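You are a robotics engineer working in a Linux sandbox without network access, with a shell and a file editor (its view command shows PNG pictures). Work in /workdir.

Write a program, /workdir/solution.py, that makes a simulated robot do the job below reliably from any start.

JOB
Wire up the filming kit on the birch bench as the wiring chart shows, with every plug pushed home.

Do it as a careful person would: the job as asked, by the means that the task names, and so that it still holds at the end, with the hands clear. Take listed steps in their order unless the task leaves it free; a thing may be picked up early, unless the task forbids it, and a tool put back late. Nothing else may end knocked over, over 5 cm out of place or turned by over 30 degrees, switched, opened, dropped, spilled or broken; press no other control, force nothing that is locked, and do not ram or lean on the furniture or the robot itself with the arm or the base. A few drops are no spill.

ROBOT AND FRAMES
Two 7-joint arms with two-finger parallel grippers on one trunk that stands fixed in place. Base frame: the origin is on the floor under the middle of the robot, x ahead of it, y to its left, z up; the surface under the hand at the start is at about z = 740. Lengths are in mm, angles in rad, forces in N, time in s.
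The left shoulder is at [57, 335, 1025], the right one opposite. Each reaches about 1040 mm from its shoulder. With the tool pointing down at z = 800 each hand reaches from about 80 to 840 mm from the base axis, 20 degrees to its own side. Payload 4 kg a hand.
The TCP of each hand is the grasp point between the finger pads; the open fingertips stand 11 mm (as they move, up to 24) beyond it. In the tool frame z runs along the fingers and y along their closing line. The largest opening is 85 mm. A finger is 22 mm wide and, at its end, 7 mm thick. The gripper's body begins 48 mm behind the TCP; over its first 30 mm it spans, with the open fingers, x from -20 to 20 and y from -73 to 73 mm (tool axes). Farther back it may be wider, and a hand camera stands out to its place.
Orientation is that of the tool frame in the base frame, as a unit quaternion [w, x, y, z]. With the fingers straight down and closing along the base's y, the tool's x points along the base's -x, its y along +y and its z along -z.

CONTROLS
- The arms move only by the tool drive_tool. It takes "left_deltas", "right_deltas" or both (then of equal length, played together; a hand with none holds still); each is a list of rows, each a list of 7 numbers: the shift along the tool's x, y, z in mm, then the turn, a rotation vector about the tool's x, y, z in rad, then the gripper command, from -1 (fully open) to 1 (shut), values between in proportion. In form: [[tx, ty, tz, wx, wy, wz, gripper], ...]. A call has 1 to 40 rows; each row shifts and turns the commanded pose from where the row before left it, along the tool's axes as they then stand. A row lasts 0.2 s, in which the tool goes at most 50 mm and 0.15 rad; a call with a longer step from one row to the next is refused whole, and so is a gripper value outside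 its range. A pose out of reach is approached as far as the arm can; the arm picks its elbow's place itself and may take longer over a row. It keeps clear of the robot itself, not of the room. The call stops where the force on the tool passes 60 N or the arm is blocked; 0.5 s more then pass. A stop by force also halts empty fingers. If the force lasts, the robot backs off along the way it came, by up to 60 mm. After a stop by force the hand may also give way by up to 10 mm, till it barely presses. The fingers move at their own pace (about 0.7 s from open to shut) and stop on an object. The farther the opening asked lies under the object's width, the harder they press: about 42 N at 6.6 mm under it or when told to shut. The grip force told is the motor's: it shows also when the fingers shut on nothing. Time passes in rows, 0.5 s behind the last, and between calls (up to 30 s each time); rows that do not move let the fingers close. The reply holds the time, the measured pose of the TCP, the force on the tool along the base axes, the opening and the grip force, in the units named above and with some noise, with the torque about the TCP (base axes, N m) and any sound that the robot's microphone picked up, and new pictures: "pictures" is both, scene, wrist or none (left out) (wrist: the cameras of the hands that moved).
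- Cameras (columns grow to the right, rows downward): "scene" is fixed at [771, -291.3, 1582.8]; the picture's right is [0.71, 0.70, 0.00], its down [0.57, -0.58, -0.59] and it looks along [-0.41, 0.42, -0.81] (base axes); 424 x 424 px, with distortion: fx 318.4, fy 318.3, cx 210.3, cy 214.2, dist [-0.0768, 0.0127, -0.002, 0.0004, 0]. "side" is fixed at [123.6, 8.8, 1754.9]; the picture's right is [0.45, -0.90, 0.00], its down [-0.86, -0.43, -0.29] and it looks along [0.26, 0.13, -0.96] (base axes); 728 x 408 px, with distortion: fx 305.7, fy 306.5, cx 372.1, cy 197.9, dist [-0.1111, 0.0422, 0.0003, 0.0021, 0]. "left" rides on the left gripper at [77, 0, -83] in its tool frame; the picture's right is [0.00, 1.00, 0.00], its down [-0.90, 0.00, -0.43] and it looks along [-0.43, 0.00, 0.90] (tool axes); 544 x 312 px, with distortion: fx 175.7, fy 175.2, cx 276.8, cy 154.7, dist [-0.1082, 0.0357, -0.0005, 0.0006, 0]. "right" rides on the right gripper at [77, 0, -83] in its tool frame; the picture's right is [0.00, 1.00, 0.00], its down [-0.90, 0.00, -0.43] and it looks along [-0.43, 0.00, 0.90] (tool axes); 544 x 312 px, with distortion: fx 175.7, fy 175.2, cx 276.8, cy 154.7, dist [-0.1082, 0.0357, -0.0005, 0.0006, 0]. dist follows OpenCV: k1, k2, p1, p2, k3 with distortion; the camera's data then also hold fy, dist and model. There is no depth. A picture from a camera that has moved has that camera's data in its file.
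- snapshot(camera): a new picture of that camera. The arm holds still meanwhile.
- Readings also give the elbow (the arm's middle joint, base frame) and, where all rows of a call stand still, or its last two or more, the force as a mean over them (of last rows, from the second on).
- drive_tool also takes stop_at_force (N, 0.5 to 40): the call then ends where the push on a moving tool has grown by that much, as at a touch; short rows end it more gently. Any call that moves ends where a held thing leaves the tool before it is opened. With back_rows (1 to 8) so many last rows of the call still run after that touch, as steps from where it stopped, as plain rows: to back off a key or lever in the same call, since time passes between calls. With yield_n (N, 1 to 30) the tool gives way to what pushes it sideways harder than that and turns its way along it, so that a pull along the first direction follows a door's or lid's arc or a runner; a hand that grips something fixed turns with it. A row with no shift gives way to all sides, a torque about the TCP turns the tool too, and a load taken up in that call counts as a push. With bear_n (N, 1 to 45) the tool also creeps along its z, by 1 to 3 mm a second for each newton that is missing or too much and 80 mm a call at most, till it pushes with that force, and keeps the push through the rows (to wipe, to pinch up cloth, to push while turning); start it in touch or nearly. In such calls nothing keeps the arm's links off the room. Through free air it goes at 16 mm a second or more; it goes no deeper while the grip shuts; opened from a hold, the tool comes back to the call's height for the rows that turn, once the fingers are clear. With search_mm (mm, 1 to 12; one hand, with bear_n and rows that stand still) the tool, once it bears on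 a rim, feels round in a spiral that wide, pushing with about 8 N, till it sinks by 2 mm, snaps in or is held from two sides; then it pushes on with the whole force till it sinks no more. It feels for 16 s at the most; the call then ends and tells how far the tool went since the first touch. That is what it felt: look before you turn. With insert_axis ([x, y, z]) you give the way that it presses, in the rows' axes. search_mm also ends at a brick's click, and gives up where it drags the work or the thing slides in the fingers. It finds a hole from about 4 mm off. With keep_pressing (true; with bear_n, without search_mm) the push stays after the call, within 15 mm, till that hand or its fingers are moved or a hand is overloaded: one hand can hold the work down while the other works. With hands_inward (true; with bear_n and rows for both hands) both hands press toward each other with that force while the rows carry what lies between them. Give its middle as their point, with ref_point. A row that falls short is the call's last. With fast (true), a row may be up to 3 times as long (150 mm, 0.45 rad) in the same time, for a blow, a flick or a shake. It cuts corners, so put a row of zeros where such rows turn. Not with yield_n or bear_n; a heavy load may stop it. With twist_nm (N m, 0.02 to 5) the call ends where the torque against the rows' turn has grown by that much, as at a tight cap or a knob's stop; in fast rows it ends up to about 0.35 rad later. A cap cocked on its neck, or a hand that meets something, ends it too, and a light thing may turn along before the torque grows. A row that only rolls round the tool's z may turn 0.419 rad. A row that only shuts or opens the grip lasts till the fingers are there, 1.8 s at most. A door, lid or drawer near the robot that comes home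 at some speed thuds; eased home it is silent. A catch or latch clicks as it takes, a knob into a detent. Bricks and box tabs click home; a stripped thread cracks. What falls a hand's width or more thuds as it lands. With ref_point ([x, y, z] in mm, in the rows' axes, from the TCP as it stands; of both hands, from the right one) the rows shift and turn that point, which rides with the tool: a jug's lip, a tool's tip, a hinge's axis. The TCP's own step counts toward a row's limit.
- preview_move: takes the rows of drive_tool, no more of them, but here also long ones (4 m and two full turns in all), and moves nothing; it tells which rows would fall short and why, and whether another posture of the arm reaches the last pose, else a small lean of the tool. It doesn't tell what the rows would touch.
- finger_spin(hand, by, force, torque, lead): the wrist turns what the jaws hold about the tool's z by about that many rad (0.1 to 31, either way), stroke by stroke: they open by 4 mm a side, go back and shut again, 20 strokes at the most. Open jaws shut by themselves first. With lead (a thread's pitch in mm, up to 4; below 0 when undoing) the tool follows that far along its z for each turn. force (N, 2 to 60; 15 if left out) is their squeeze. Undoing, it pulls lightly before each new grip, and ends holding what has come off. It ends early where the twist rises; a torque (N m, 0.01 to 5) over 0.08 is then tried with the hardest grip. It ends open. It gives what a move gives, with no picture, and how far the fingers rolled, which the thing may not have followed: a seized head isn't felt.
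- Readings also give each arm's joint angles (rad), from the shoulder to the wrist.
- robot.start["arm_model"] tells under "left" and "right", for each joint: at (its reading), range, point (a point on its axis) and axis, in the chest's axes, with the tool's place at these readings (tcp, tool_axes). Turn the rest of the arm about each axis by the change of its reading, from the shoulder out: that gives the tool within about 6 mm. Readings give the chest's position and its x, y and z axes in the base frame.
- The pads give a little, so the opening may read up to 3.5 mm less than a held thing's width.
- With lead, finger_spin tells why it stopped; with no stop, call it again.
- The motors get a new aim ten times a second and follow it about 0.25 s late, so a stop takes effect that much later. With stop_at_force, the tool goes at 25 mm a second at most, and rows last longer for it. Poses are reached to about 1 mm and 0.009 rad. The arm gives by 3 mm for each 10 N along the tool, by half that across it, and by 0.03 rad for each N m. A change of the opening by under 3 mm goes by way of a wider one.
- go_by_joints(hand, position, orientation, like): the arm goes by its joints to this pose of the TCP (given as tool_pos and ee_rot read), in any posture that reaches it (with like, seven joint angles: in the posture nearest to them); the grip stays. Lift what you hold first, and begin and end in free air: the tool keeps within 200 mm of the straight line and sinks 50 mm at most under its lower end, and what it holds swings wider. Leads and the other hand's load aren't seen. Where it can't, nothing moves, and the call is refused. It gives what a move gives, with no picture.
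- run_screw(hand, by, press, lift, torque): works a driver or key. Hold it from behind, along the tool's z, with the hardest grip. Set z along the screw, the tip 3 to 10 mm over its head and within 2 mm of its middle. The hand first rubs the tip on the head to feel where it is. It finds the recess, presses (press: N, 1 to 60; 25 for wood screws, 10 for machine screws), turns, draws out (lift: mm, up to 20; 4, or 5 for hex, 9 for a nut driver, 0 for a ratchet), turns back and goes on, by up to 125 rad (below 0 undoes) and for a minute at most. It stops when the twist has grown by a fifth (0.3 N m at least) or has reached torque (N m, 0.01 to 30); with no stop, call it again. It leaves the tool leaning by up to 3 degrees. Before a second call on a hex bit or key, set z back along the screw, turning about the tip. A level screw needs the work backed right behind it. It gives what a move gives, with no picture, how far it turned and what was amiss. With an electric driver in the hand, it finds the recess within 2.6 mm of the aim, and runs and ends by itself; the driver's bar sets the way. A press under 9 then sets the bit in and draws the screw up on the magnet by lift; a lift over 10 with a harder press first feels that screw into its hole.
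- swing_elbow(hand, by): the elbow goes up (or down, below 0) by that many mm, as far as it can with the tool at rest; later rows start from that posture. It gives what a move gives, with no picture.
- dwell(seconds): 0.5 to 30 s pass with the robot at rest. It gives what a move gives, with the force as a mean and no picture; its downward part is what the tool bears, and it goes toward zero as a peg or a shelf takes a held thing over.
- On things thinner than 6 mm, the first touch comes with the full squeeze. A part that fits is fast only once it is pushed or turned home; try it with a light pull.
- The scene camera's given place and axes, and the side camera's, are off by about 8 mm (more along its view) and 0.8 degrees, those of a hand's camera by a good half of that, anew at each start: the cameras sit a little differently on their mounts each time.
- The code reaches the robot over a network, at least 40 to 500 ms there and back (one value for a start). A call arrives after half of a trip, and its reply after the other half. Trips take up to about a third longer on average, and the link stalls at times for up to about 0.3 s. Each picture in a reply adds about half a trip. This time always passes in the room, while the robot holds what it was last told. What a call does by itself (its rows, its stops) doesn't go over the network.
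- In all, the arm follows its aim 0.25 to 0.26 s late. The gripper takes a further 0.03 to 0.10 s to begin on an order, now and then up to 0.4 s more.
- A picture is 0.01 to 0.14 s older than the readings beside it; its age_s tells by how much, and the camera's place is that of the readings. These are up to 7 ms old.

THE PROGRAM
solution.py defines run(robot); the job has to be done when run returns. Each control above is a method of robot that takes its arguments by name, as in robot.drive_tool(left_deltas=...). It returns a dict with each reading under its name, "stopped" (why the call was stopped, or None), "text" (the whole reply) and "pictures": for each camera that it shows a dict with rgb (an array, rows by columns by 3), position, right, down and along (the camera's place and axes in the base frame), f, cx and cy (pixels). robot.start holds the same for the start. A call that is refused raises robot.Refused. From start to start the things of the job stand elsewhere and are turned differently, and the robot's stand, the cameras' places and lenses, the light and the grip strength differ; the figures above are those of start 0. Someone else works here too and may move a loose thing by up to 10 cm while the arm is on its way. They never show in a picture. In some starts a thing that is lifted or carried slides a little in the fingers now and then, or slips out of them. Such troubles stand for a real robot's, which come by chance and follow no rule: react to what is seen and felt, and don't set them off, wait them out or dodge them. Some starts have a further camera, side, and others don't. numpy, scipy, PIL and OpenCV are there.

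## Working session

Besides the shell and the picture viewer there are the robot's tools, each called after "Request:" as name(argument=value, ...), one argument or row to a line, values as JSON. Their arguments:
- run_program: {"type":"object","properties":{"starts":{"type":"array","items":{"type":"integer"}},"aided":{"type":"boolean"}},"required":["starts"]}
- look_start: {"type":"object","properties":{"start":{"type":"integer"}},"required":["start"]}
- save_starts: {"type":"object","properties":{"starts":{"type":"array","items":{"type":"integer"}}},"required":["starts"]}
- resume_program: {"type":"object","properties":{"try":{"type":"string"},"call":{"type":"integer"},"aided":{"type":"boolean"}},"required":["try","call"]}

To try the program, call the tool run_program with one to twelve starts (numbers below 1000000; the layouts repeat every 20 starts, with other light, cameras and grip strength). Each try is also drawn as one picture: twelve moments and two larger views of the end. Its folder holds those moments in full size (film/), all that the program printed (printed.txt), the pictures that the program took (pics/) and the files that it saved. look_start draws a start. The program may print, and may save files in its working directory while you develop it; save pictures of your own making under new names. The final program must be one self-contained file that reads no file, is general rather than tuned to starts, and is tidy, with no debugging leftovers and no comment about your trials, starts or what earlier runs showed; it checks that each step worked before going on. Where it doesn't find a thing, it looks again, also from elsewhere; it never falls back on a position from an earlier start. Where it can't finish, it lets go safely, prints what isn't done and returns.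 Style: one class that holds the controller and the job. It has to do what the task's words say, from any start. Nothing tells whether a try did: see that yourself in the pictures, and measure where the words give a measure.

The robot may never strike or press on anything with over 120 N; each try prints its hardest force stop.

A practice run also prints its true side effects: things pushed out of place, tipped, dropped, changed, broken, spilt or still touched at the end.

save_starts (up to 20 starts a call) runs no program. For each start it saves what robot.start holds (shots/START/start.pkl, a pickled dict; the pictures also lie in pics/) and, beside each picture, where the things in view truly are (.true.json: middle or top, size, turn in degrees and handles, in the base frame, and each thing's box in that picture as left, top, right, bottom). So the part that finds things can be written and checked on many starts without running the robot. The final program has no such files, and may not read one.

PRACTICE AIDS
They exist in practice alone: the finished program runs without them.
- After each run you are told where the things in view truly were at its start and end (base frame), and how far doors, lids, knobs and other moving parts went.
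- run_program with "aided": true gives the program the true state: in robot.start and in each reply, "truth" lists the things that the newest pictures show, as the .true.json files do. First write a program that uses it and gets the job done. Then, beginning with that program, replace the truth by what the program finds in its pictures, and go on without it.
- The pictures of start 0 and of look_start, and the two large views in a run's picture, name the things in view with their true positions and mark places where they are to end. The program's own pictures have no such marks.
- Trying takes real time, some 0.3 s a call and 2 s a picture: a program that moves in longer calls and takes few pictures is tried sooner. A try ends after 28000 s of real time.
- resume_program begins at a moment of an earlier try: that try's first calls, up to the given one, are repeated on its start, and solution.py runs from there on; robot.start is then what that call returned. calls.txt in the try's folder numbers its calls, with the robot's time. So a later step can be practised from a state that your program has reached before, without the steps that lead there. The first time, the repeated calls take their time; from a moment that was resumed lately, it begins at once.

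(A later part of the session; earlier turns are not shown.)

View /workdir/runs/011_start40/film.png

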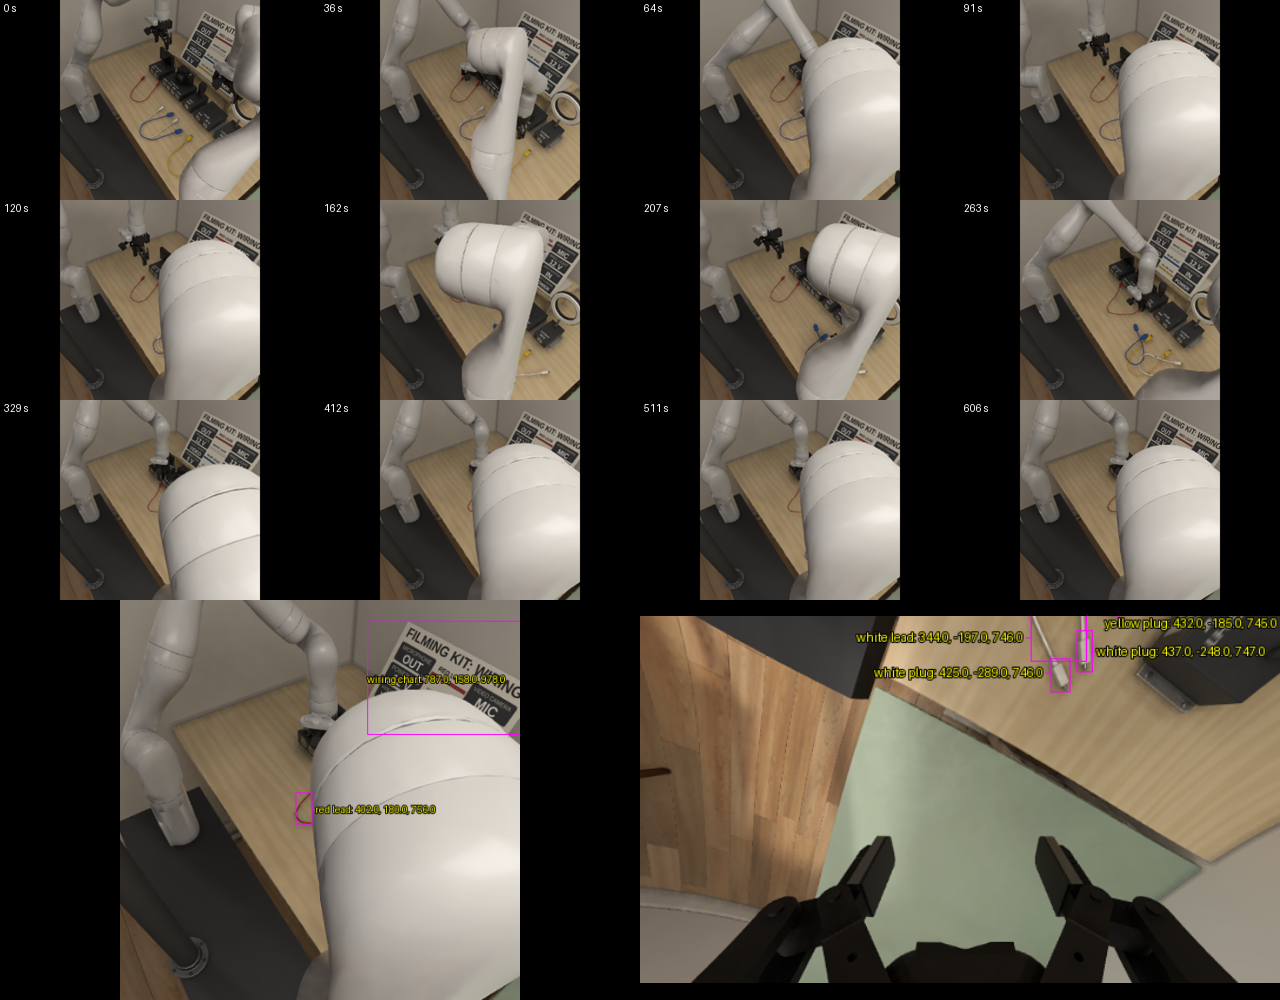

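```bash
cd /workdir && wc -l dev/main.py dev/tail.py && sed -n 1,420p dev/main.py
```

```text
  935 dev/main.py
   50 dev/tail.py
  985 total
"""Wires up the filming kit: each of the four leads joins the two sockets that the chart names.

The row of sockets is found with the hand cameras and gives the working frame: its origin is on the
bench under the light's socket, x points into the sockets, y along the row to the left and z up.
The job is a loop: survey the bench, choose one move of one plug, make it and check it.
"""
import heapq
from collections import Counter
from itertools import combinations, count, product
from types import SimpleNamespace as Record

import cv2
import numpy as np
from scipy.optimize import least_squares
from scipy.spatial.transform import Rotation

HANDS = ("left", "right")
AHEAD, UP = np.array([1.0, 0.0, 0.0]), np.array([0.0, 0.0, 1.0])

# The kit. Sockets: place along the row, width and height of the hole.
SOCKETS = {
    "light 12 V": (0.0, 6.8, 6.8), "hub 12 V": (102.1, 6.8, 6.8), "hub 5 V": (158.2, 13.5, 6.0),
    "mic OUT": (250.2, 4.8, 4.8), "camera POWER": (337.4, 13.5, 6.0), "camera MIC": (379.3, 4.8, 4.8),
    "camera PHONES": (421.3, 4.8, 4.8), "camera VIDEO": (463.4, 15.4, 5.8),
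    "monitor IN": (558.7, 15.4, 5.8), "monitor OUT": (602.6, 15.4, 5.8)}
CHART = {"red": ("mic OUT", "camera MIC"), "white": ("light 12 V", "hub 12 V"),
         "blue": ("camera VIDEO", "monitor IN"), "yellow": ("hub 5 V", "camera POWER")}
PLUGS = {"red": Record(wide=12, high=12, nose=14), "white": Record(wide=13, high=12, nose=10),
         "blue": Record(wide=21, high=12, nose=9), "yellow": Record(wide=17, high=10, nose=9)}
HALF_BODY = 15.0
PLATE = (28.0, 24.0)
SOCKET_HEIGHT = 30.0
ROW_ENDS = (-45.0, 650.0)
SLACK_SPAN = 270.0  # farther apart than this, one plug of a lead drags the other

# The bench: its height in the base frame, the wall on its left and stretches where a lead can wait.
BENCH_HEIGHT = 740.0
WALL = 965.0
WAITING = ((-180, -55), (0, 130), (160, 290), (280, 410), (450, 580), (635, 770))
MAP_STEP = 1.5
MAP_X, MAP_Y = np.meshgrid(np.arange(-420, 60, MAP_STEP), np.arange(-250, 940, MAP_STEP), indexing="ij")

# The hand.
CAMERA_AT = np.array([77.0, 0.0, -83.0])
FINGER_ROW = 178  # the open fingers show in a hand camera's picture below this row
FINGER_END, FINGER_HALF = 24.0, 11.0
LEANS = (0.0, 0.15, 0.3, 0.45)
WRIST, ARM = 309.5, 700.0
CARRY_HEIGHT = 95.0
MOST_MOVES = 26


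def rotation(vector):
    return cv2.Rodrigues(np.asarray(vector, float))[0]


def turn_between(axes, goal):
    """The rotation vector, in the first axes, that turns them into the second."""
    return Rotation.from_matrix(axes.T @ goal).as_rotvec()


def tool_axes(yaw=0.0, lean=0.0):
    """Fingers down, closing across the heading yaw, their tips leaning that way by lean."""
    return rotation(UP * yaw) @ rotation([0, -lean, 0]) @ np.diag([-1.0, 1.0, -1.0])


def points(x, y, z):
    return np.stack(np.broadcast_arrays(x, y, z), -1).astype(float)


def ramp(value, low, high):
    return np.clip((value - low) / (high - low), 0, 1)


def blur(image, sigma):
    return cv2.GaussianBlur(np.asarray(image, np.float32), (0, 0), sigma)


def project(view, places):
    q = (places - view.place) @ view.axes
    depth = np.maximum(q[..., 2], 1.0)
    x, y = q[..., 0] / depth, q[..., 1] / depth
    k1, k2, p1, p2, k3 = view.dist
    r2 = np.minimum(x * x + y * y, 9.0)
    gain = 1 + r2 * (k1 + r2 * (k2 + r2 * k3))
    u = x * gain + 2 * p1 * x * y + p2 * (r2 + 2 * x * x)
    v = y * gain + p1 * (r2 + 2 * y * y) + 2 * p2 * x * y
    return np.stack([u, v], -1) * view.focal + view.centre


def sample(image, pixels):
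    pixels = np.clip(pixels, -1e4, 1e4).astype(np.float32)
    return cv2.remap(image, pixels[..., 0], pixels[..., 1], cv2.INTER_LINEAR)


def steps(pose, path, step):
    """The poses, a row apart, along straight lines from pose through the poses of path."""
    place, axes = pose
    for goal, goal_axes in path:
        turn = turn_between(axes, goal_axes)
        number = int(max(np.linalg.norm(goal - place) / step, np.linalg.norm(turn) / 0.145)) + 1
        for part in np.arange(1, number + 1) / number:
            yield place + (goal - place) * part, axes @ rotation(turn * part)
        place, axes = goal, goal_axes


def cheapest_start(start, choices, reached):
    """The first action of the cheapest way to a goal; choices(state) yields (cost, action, state)."""
    order, seen = count(), set()
    queue = [(0.0, next(order), None, start)]
    while queue:
        total, _, first, state = heapq.heappop(queue)
        if reached(state):
            return first
        if state not in seen:
            seen.add(state)
            for cost, action, after in choices(state):
                heapq.heappush(queue, (total + cost, next(order), first or action, after))
    return None


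def plate_picture(across, up, socket):
    """A socket's pale plate with its dark hole, on a grid of the row's face."""
    _, wide, high = SOCKETS[socket]
    edge = abs(up[1, 0] - up[0, 0]) / 2
    plate = ramp(PLATE[0] / 2 - abs(across), -edge, edge) * ramp(PLATE[1] / 2 - abs(up), -edge, edge)
    if wide == high:
        return plate - ramp(wide / 2 - np.hypot(across, up), -edge, edge)
    return plate - ramp(wide / 2 - abs(across), -edge, edge) * ramp(high / 2 - abs(up), -edge, edge)


def plug_pattern(lead, yaw):
    """Weights that score a plug's body with its cable behind it and bare bench around it."""
    x, y = np.mgrid[-36:36.1:MAP_STEP, -36:36.1:MAP_STEP]
    x, y = x * np.cos(yaw) + y * np.sin(yaw), abs(y * np.cos(yaw) - x * np.sin(yaw))
    outside = np.maximum(abs(x) - HALF_BODY, y - PLUGS[lead].wide / 2)
    parts = ((0.8, outside < -1), (0.2, (x < -17) & (x > -32) & (y < 2.2)), (-0.2, (x > 20) & (x < 34) & (y < 2.5)),
             (-0.7, (outside > 3.5) & (outside < 9) & ((x > 0) | (y > 6))))
    return sum(weight * part / part.sum() for weight, part in parts).astype(np.float32)


def box_distance(view, pixels, centre, axes, low, high):
    """How many pixels each pixel lies outside the outline of a box."""
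    corners = project(view, centre + np.array(list(product(*zip(low, high)))) @ axes.T)
    outline = corners[cv2.convexHull(corners.astype(np.float32), returnPoints=False).ravel()]
    sides = np.roll(outline, -1, 0) - outline
    normals = sides[:, ::-1] * [1, -1] / (np.linalg.norm(sides, axis=1, keepdims=True) + 1e-9)
    return (pixels @ normals.T - (outline * normals).sum(1)).max(-1)


def plug_at(lead, x, y, yaw=0.0):
    """A plug that lies flat on the bench."""
    return Record(lead=lead, centre=np.array([x, y, PLUGS[lead].high / 2]), yaw=yaw, socket=None)


def plug_in(lead, socket):
    """A plug that is home in a socket."""
    return Record(lead=lead, centre=np.array([-HALF_BODY, SOCKETS[socket][0], SOCKET_HEIGHT]), yaw=0.0, socket=socket)


def covers(plug, places):
    """Whether places lie so near to a plug that no other plug of its lead can be there."""
    along, across, _ = np.moveaxis((places - plug.centre) @ rotation(UP * plug.yaw), -1, 0)
    return (along > -42) & (along < 26) & (abs(across) < PLUGS[plug.lead].wide / 2 + 6)


def has_arrived(plug, stretch):
    """Whether a plug lies in the stretch of the bench or, with no stretch, sits in a socket."""
    return stretch[0] <= plug.centre[1] <= stretch[1] if stretch else bool(plug.socket)


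def hold_for(lead, lean, clearance=1.2, back=3.0):
    """How a hand holds a plug: its lean, and its TCP from the plug's centre in the plug's axes."""
    tip = np.array([8 * lean - back, 0.0, clearance + FINGER_HALF * np.sin(lean) - PLUGS[lead].high / 2])
    return Record(lean=lean, offset=tip - FINGER_END * tool_axes(0.0, lean)[:, 2])


def hand_pose(plug, hold, up=0.0, back=0.0):
    """The pose of a hand that holds the plug, raised by up and drawn away from the row by back."""
    place = plug.centre + rotation(UP * plug.yaw) @ hold.offset + UP * up - AHEAD * back
    return place, tool_axes(plug.yaw, hold.lean)


def hover_pose(plug, hold):
    place, axes = hand_pose(plug, hold)
    return place - 55 * axes[:, 2], axes


def eye_pose(x, y, z, yaw=0.0, lean=0.0):
    """The pose of a hand whose camera is at this place."""
    axes = tool_axes(yaw, lean)
    return np.array([x, y, z], float) - axes @ CAMERA_AT, axes


def carry_path(plug, goal, hold):
    """Up from the bench, across in front of the row and down to just short of the goal."""
    across = [hand_pose(plug, hold, CARRY_HEIGHT, max(plug.centre[0] + 60, 0))]
    if goal.socket:
        back = PLUGS[plug.lead].nose + 8
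        across += [hand_pose(goal, hold, CARRY_HEIGHT - SOCKET_HEIGHT, back + 30), hand_pose(goal, hold, 0, back)]
    else:
        across += [hand_pose(goal, hold, CARRY_HEIGHT), hand_pose(goal, hold, 14)]
    return [hand_pose(plug, hold, 35)] + across


class Wiring:
    """The controller and the job. A step that fails raises RuntimeError and the job looks again."""

    def __init__(self, robot):
        self.robot = robot
        self.state = robot.start
        self.arms = {hand: Record(**{key: np.array(robot.start["arm_model"][hand][key], float) for key in
                                     ("at", "range", "point", "axis", "tcp", "tool_axes")}) for hand in HANDS}
        self.chest = np.array(robot.start["chest position"], float)
        self.grip = {hand: -1.0 for hand in HANDS}
        self.mounts = {hand: np.zeros(6) for hand in HANDS}
        self.set_frame([0.0, 0.0, 0.0, 0.0])
        self.wall = np.inf
        self.wood = {}
        self.maps, self.plugs = {}, {}
        self.close_views = []
        self.home = set()
        self.held = None
        self.task = None
        self.twists, self.misses = Counter(), Counter()

    # ---- Moving

    def set_frame(self, frame):
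        self.frame = np.array(frame, float)
        self.origin, self.turn = self.frame[:3], rotation(UP * self.frame[3])

    def pose(self, hand):
        axes = Rotation.from_quat(np.roll(self.state[hand + "_ee_rot"], -1)).as_matrix()
        return (np.array(self.state[hand + "_tool_pos"]) - self.origin) @ self.turn, self.turn.T @ axes

    def angles(self, hand):
        return np.array(self.state[hand + "_joint angles"], float)

    def shoulder(self, hand):
        return (self.chest + self.arms[hand].point[1] - self.origin) @ self.turn

    def command(self, control, **arguments):
        self.state = getattr(self.robot, control)(**arguments)
        if self.heard("pop"):
            self.home.clear()

    def heard(self, sound):
        return any(line.startswith("heard") and sound in line for line in self.state["text"].split("\n"))

    def drive(self, paths, step=48.0, **options):
        """Moves the hands along their paths together and tells whether nothing stopped them."""
        rows = {hand: [] for hand in paths}
        for hand, path in paths.items():
            place, axes = self.pose(hand)
            for goal, goal_axes in steps((place, axes), path, step):
                rows[hand].append([*((goal - place) @ axes).tolist(), *turn_between(axes, goal_axes).tolist(), self.grip[hand]])
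                place, axes = goal, goal_axes
        number = max(map(len, rows.values()))
        for hand in rows:
            rows[hand] += self.still(hand, number - len(rows[hand]))
        for first in range(0, number, 40):
            self.command("drive_tool", **{hand + "_deltas": rows[hand][first:first + 40] for hand in rows}, **options)
            if self.state["stopped"]:
                return False
        return True

    def still(self, hand, number):
        return [[0.0] * 6 + [self.grip[hand]]] * number

    def go(self, hand, path, step=48.0, within=8.0):
        """Moves one hand through free air and corrects its last pose till it is within so many mm."""
        for _ in range(4):
            if not self.drive({hand: path}, step):
                raise RuntimeError(f"the {hand} hand was stopped: {self.state['stopped']}")
            miss = np.linalg.norm(self.pose(hand)[0] - path[-1][0])
            if miss < within:
                break
            path = path[-1:]
        if miss > within + 2 or np.linalg.norm(turn_between(self.pose(hand)[1], path[-1][1])) > 0.08:
            raise RuntimeError(f"the {hand} hand fell short")

    def set_opening(self, hand, opening, wait=True):
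        self.grip[hand] = float(np.clip(1 - opening / 43.0, -1, 1))
        if wait:
            self.command("drive_tool", **{hand + "_deltas": self.still(hand, 1)})

    def go_by_joints(self, hand, pose, like):
        place, axes = pose
        orientation = np.roll(Rotation.from_matrix(self.turn @ axes).as_quat(), 1)
        try:
            self.command("go_by_joints", hand=hand, position=(self.origin + self.turn @ place).tolist(),
                         orientation=orientation.tolist(), like=[float(angle) for angle in like])
        except self.robot.Refused:
            return False
        return not self.state["stopped"]

    def solve(self, hand, angles, pose, rounds):
        """Joint angles for a pose, found from the given ones as the robot would, and the joints' places."""
        arm = self.arms[hand]
        for _ in range(rounds):
            axes, shift = self.turn.T, (self.chest - self.origin) @ self.turn
            joints, directions = np.empty((7, 3)), np.empty((7, 3))
            for k, change in enumerate(angles - arm.at):
                joints[k], directions[k] = axes @ arm.point[k] + shift, axes @ arm.axis[k]
                axes = axes @ rotation(arm.axis[k] * change)
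                shift = joints[k] - axes @ arm.point[k]
            place = axes @ arm.tcp + shift
            miss = np.r_[(pose[0] - place) / 300, turn_between(np.eye(3), pose[1] @ arm.tool_axes @ axes.T)]
            if abs(miss).max() < 5e-3:
                return angles, joints
            slopes = np.r_[np.cross(directions, place - joints).T / 300, directions.T]
            change = slopes.T @ np.linalg.solve(slopes @ slopes.T + 1e-3 * np.eye(6), miss)
            angles = angles + change * min(1, 0.4 / abs(change).max())
        return None, None

    def rehearse(self, hand, angles, pose, path):
        """The joint angles at the end of a path and the strain along it; None if it can't be followed."""
        low, high = self.arms[hand].range.T
        strain = 0.0
        for goal in steps(pose, path, 45.0):
            angles, joints = self.solve(hand, angles, goal, 8)
            if angles is None:
                return None
            room = min((angles - low).min(), (high - angles).min(), angles[3] - 0.25, angles[5] - 0.15,
                       (self.wall - 90 - joints[:, 1].max()) / 200)
            if room < 0.04:
                return None
            strain = max(strain, 0.3 - room)
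        return angles, strain

    def postures(self, hand, pose, swings):
        """Joint angles for a pose, with the elbow swung outward by about each of these amounts."""
        towards = pose[0] - WRIST * pose[1][:, 2] - self.shoulder(hand)
        bearing = np.arctan2(towards[1], towards[0]) + self.frame[3]
        for swing in np.multiply(swings, 1 if hand == "left" else -1):
            seed = np.array([-bearing - 0.6 * swing, 0.6, -swing, 1.7, 0.5 * swing, 1.1, np.pi])
            angles, _ = self.solve(hand, seed, pose, 40)
            if angles is not None:
                yield (angles + np.pi) % (2 * np.pi) - np.pi

    def station(self, hand, pose):
        """A pose high above the given one and well clear of the kit, where the arm may change its posture."""
        shoulder = self.shoulder(hand)
        out = (pose[0] - shoulder) * [1, 1, 0]
        place = shoulder + out * min(1.0, 470 / np.linalg.norm(out))
        return np.array([min(place[0], -140.0), min(place[1], self.wall - 280), 280.0]), pose[1]

    def travel(self, poses):
        """Takes hands to poses high over the bench, and into their usual posture."""
        straight = {}
        for hand, pose in poses.items():
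            usual = next(self.postures(hand, pose, [0.8]), None)
            end = self.rehearse(hand, self.angles(hand), self.pose(hand), [pose])
            if usual is None or (end and abs(end[0] - usual).max() < 0.7):
                straight[hand] = [pose]
                continue
            if self.pose(hand)[0][2] < 230:
                self.drive({hand: [self.station(hand, self.pose(hand))]})
            if not self.go_by_joints(hand, pose, usual):
                straight[hand] = [pose]
        if straight and not self.drive(straight):
            raise RuntimeError(f"a hand was stopped: {self.state['stopped']}")

    def make_room_for(self, hand):
        """Swings the other arm outward about its shoulder."""
        other, bearing = ("right", -0.4) if hand == "left" else ("left", 0.1)
        place, axes = self.pose(other)
        out = place - self.shoulder(other)
        angle = bearing - np.arctan2(out[1], out[0])
        if angle * bearing > 0.01:
            swing = rotation(UP * angle)
            out *= [*[min(1.0, 330 / np.hypot(out[0], out[1]))] * 2, 1]
            self.go(other, [(self.shoulder(other) + swing @ out, swing @ axes)], within=30.0)

    # ---- Finding the row of sockets

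    def look(self, hand):
        picture = self.robot.snapshot(camera=hand)["pictures"][hand]
        left, _, right = np.linalg.svd(np.array([picture["right"], picture["down"], picture["along"]], float).T)
        view = Record(hand=hand, rgb=np.asarray(picture["rgb"], np.float32),
                      told=(np.array(picture["position"], float), left @ right), dist=picture.get("dist", [0] * 5),
                      focal=np.array([picture["f"], picture.get("fy", picture["f"])]),
                      centre=np.array([picture["cx"], picture["cy"]]))
        view.grey = view.rgb.mean(2)
        self.place_view(view)
        return view

    def place_view(self, view):
        """Puts a view's camera into the working frame, allowing for how it sits on its mount."""
        (place, axes), mount = view.told, self.mounts[view.hand]
        view.place = (place + axes @ mount[:3] - self.origin) @ self.turn
        view.axes = self.turn.T @ axes @ rotation(mount[3:] / 100)

    def match_row(self, view):
        """The score and the frame of the best match of the whole row of plates, in a view of the base frame."""
        up, along = np.mgrid[18:-18.1:-3.0, -30:635:3.0]
        pattern = blur(sum(plate_picture(along - SOCKETS[name][0], up, name) for name in SOCKETS), 0.7)
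        up, along = np.mgrid[18:-18.1:-3.0, -750:750:3.0]
        image = np.log(view.grey + 10)
        image -= blur(image, 12)
        best = (-1.0, None)
        for yaw, x in product(np.radians(np.arange(-6, 6.1, 1.5)), np.arange(430, 860, 6.0)):
            face = points(x - along * np.sin(yaw), along * np.cos(yaw), BENCH_HEIGHT + SOCKET_HEIGHT + up)
            scores = cv2.matchTemplate(sample(image, project(view, face)), pattern, cv2.TM_CCOEFF_NORMED)[0]
            k = int(np.argmax(scores))
            if scores[k] > best[0]:
                best = (scores[k], [*face[0, k + 10, :2], BENCH_HEIGHT, yaw])
        return best

    @staticmethod
    def find_plate(view, socket, reach):
        """The pixel of a socket's middle, sought within reach of where it is expected, or None."""
        step = 0.5
        middle = np.array([0.0, SOCKETS[socket][0], SOCKET_HEIGHT])
        u, v = project(view, middle)
        if not (15 < u < view.grey.shape[1] - 15 and 10 < v < view.grey.shape[0] - 10):
            return None
        up, along = np.mgrid[14:-14.1:-step, -17:17.1:step]
        pattern = blur(plate_picture(along, up, socket), 0.8 * np.linalg.norm(middle - view.place) / view.focal[0] / step)
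```

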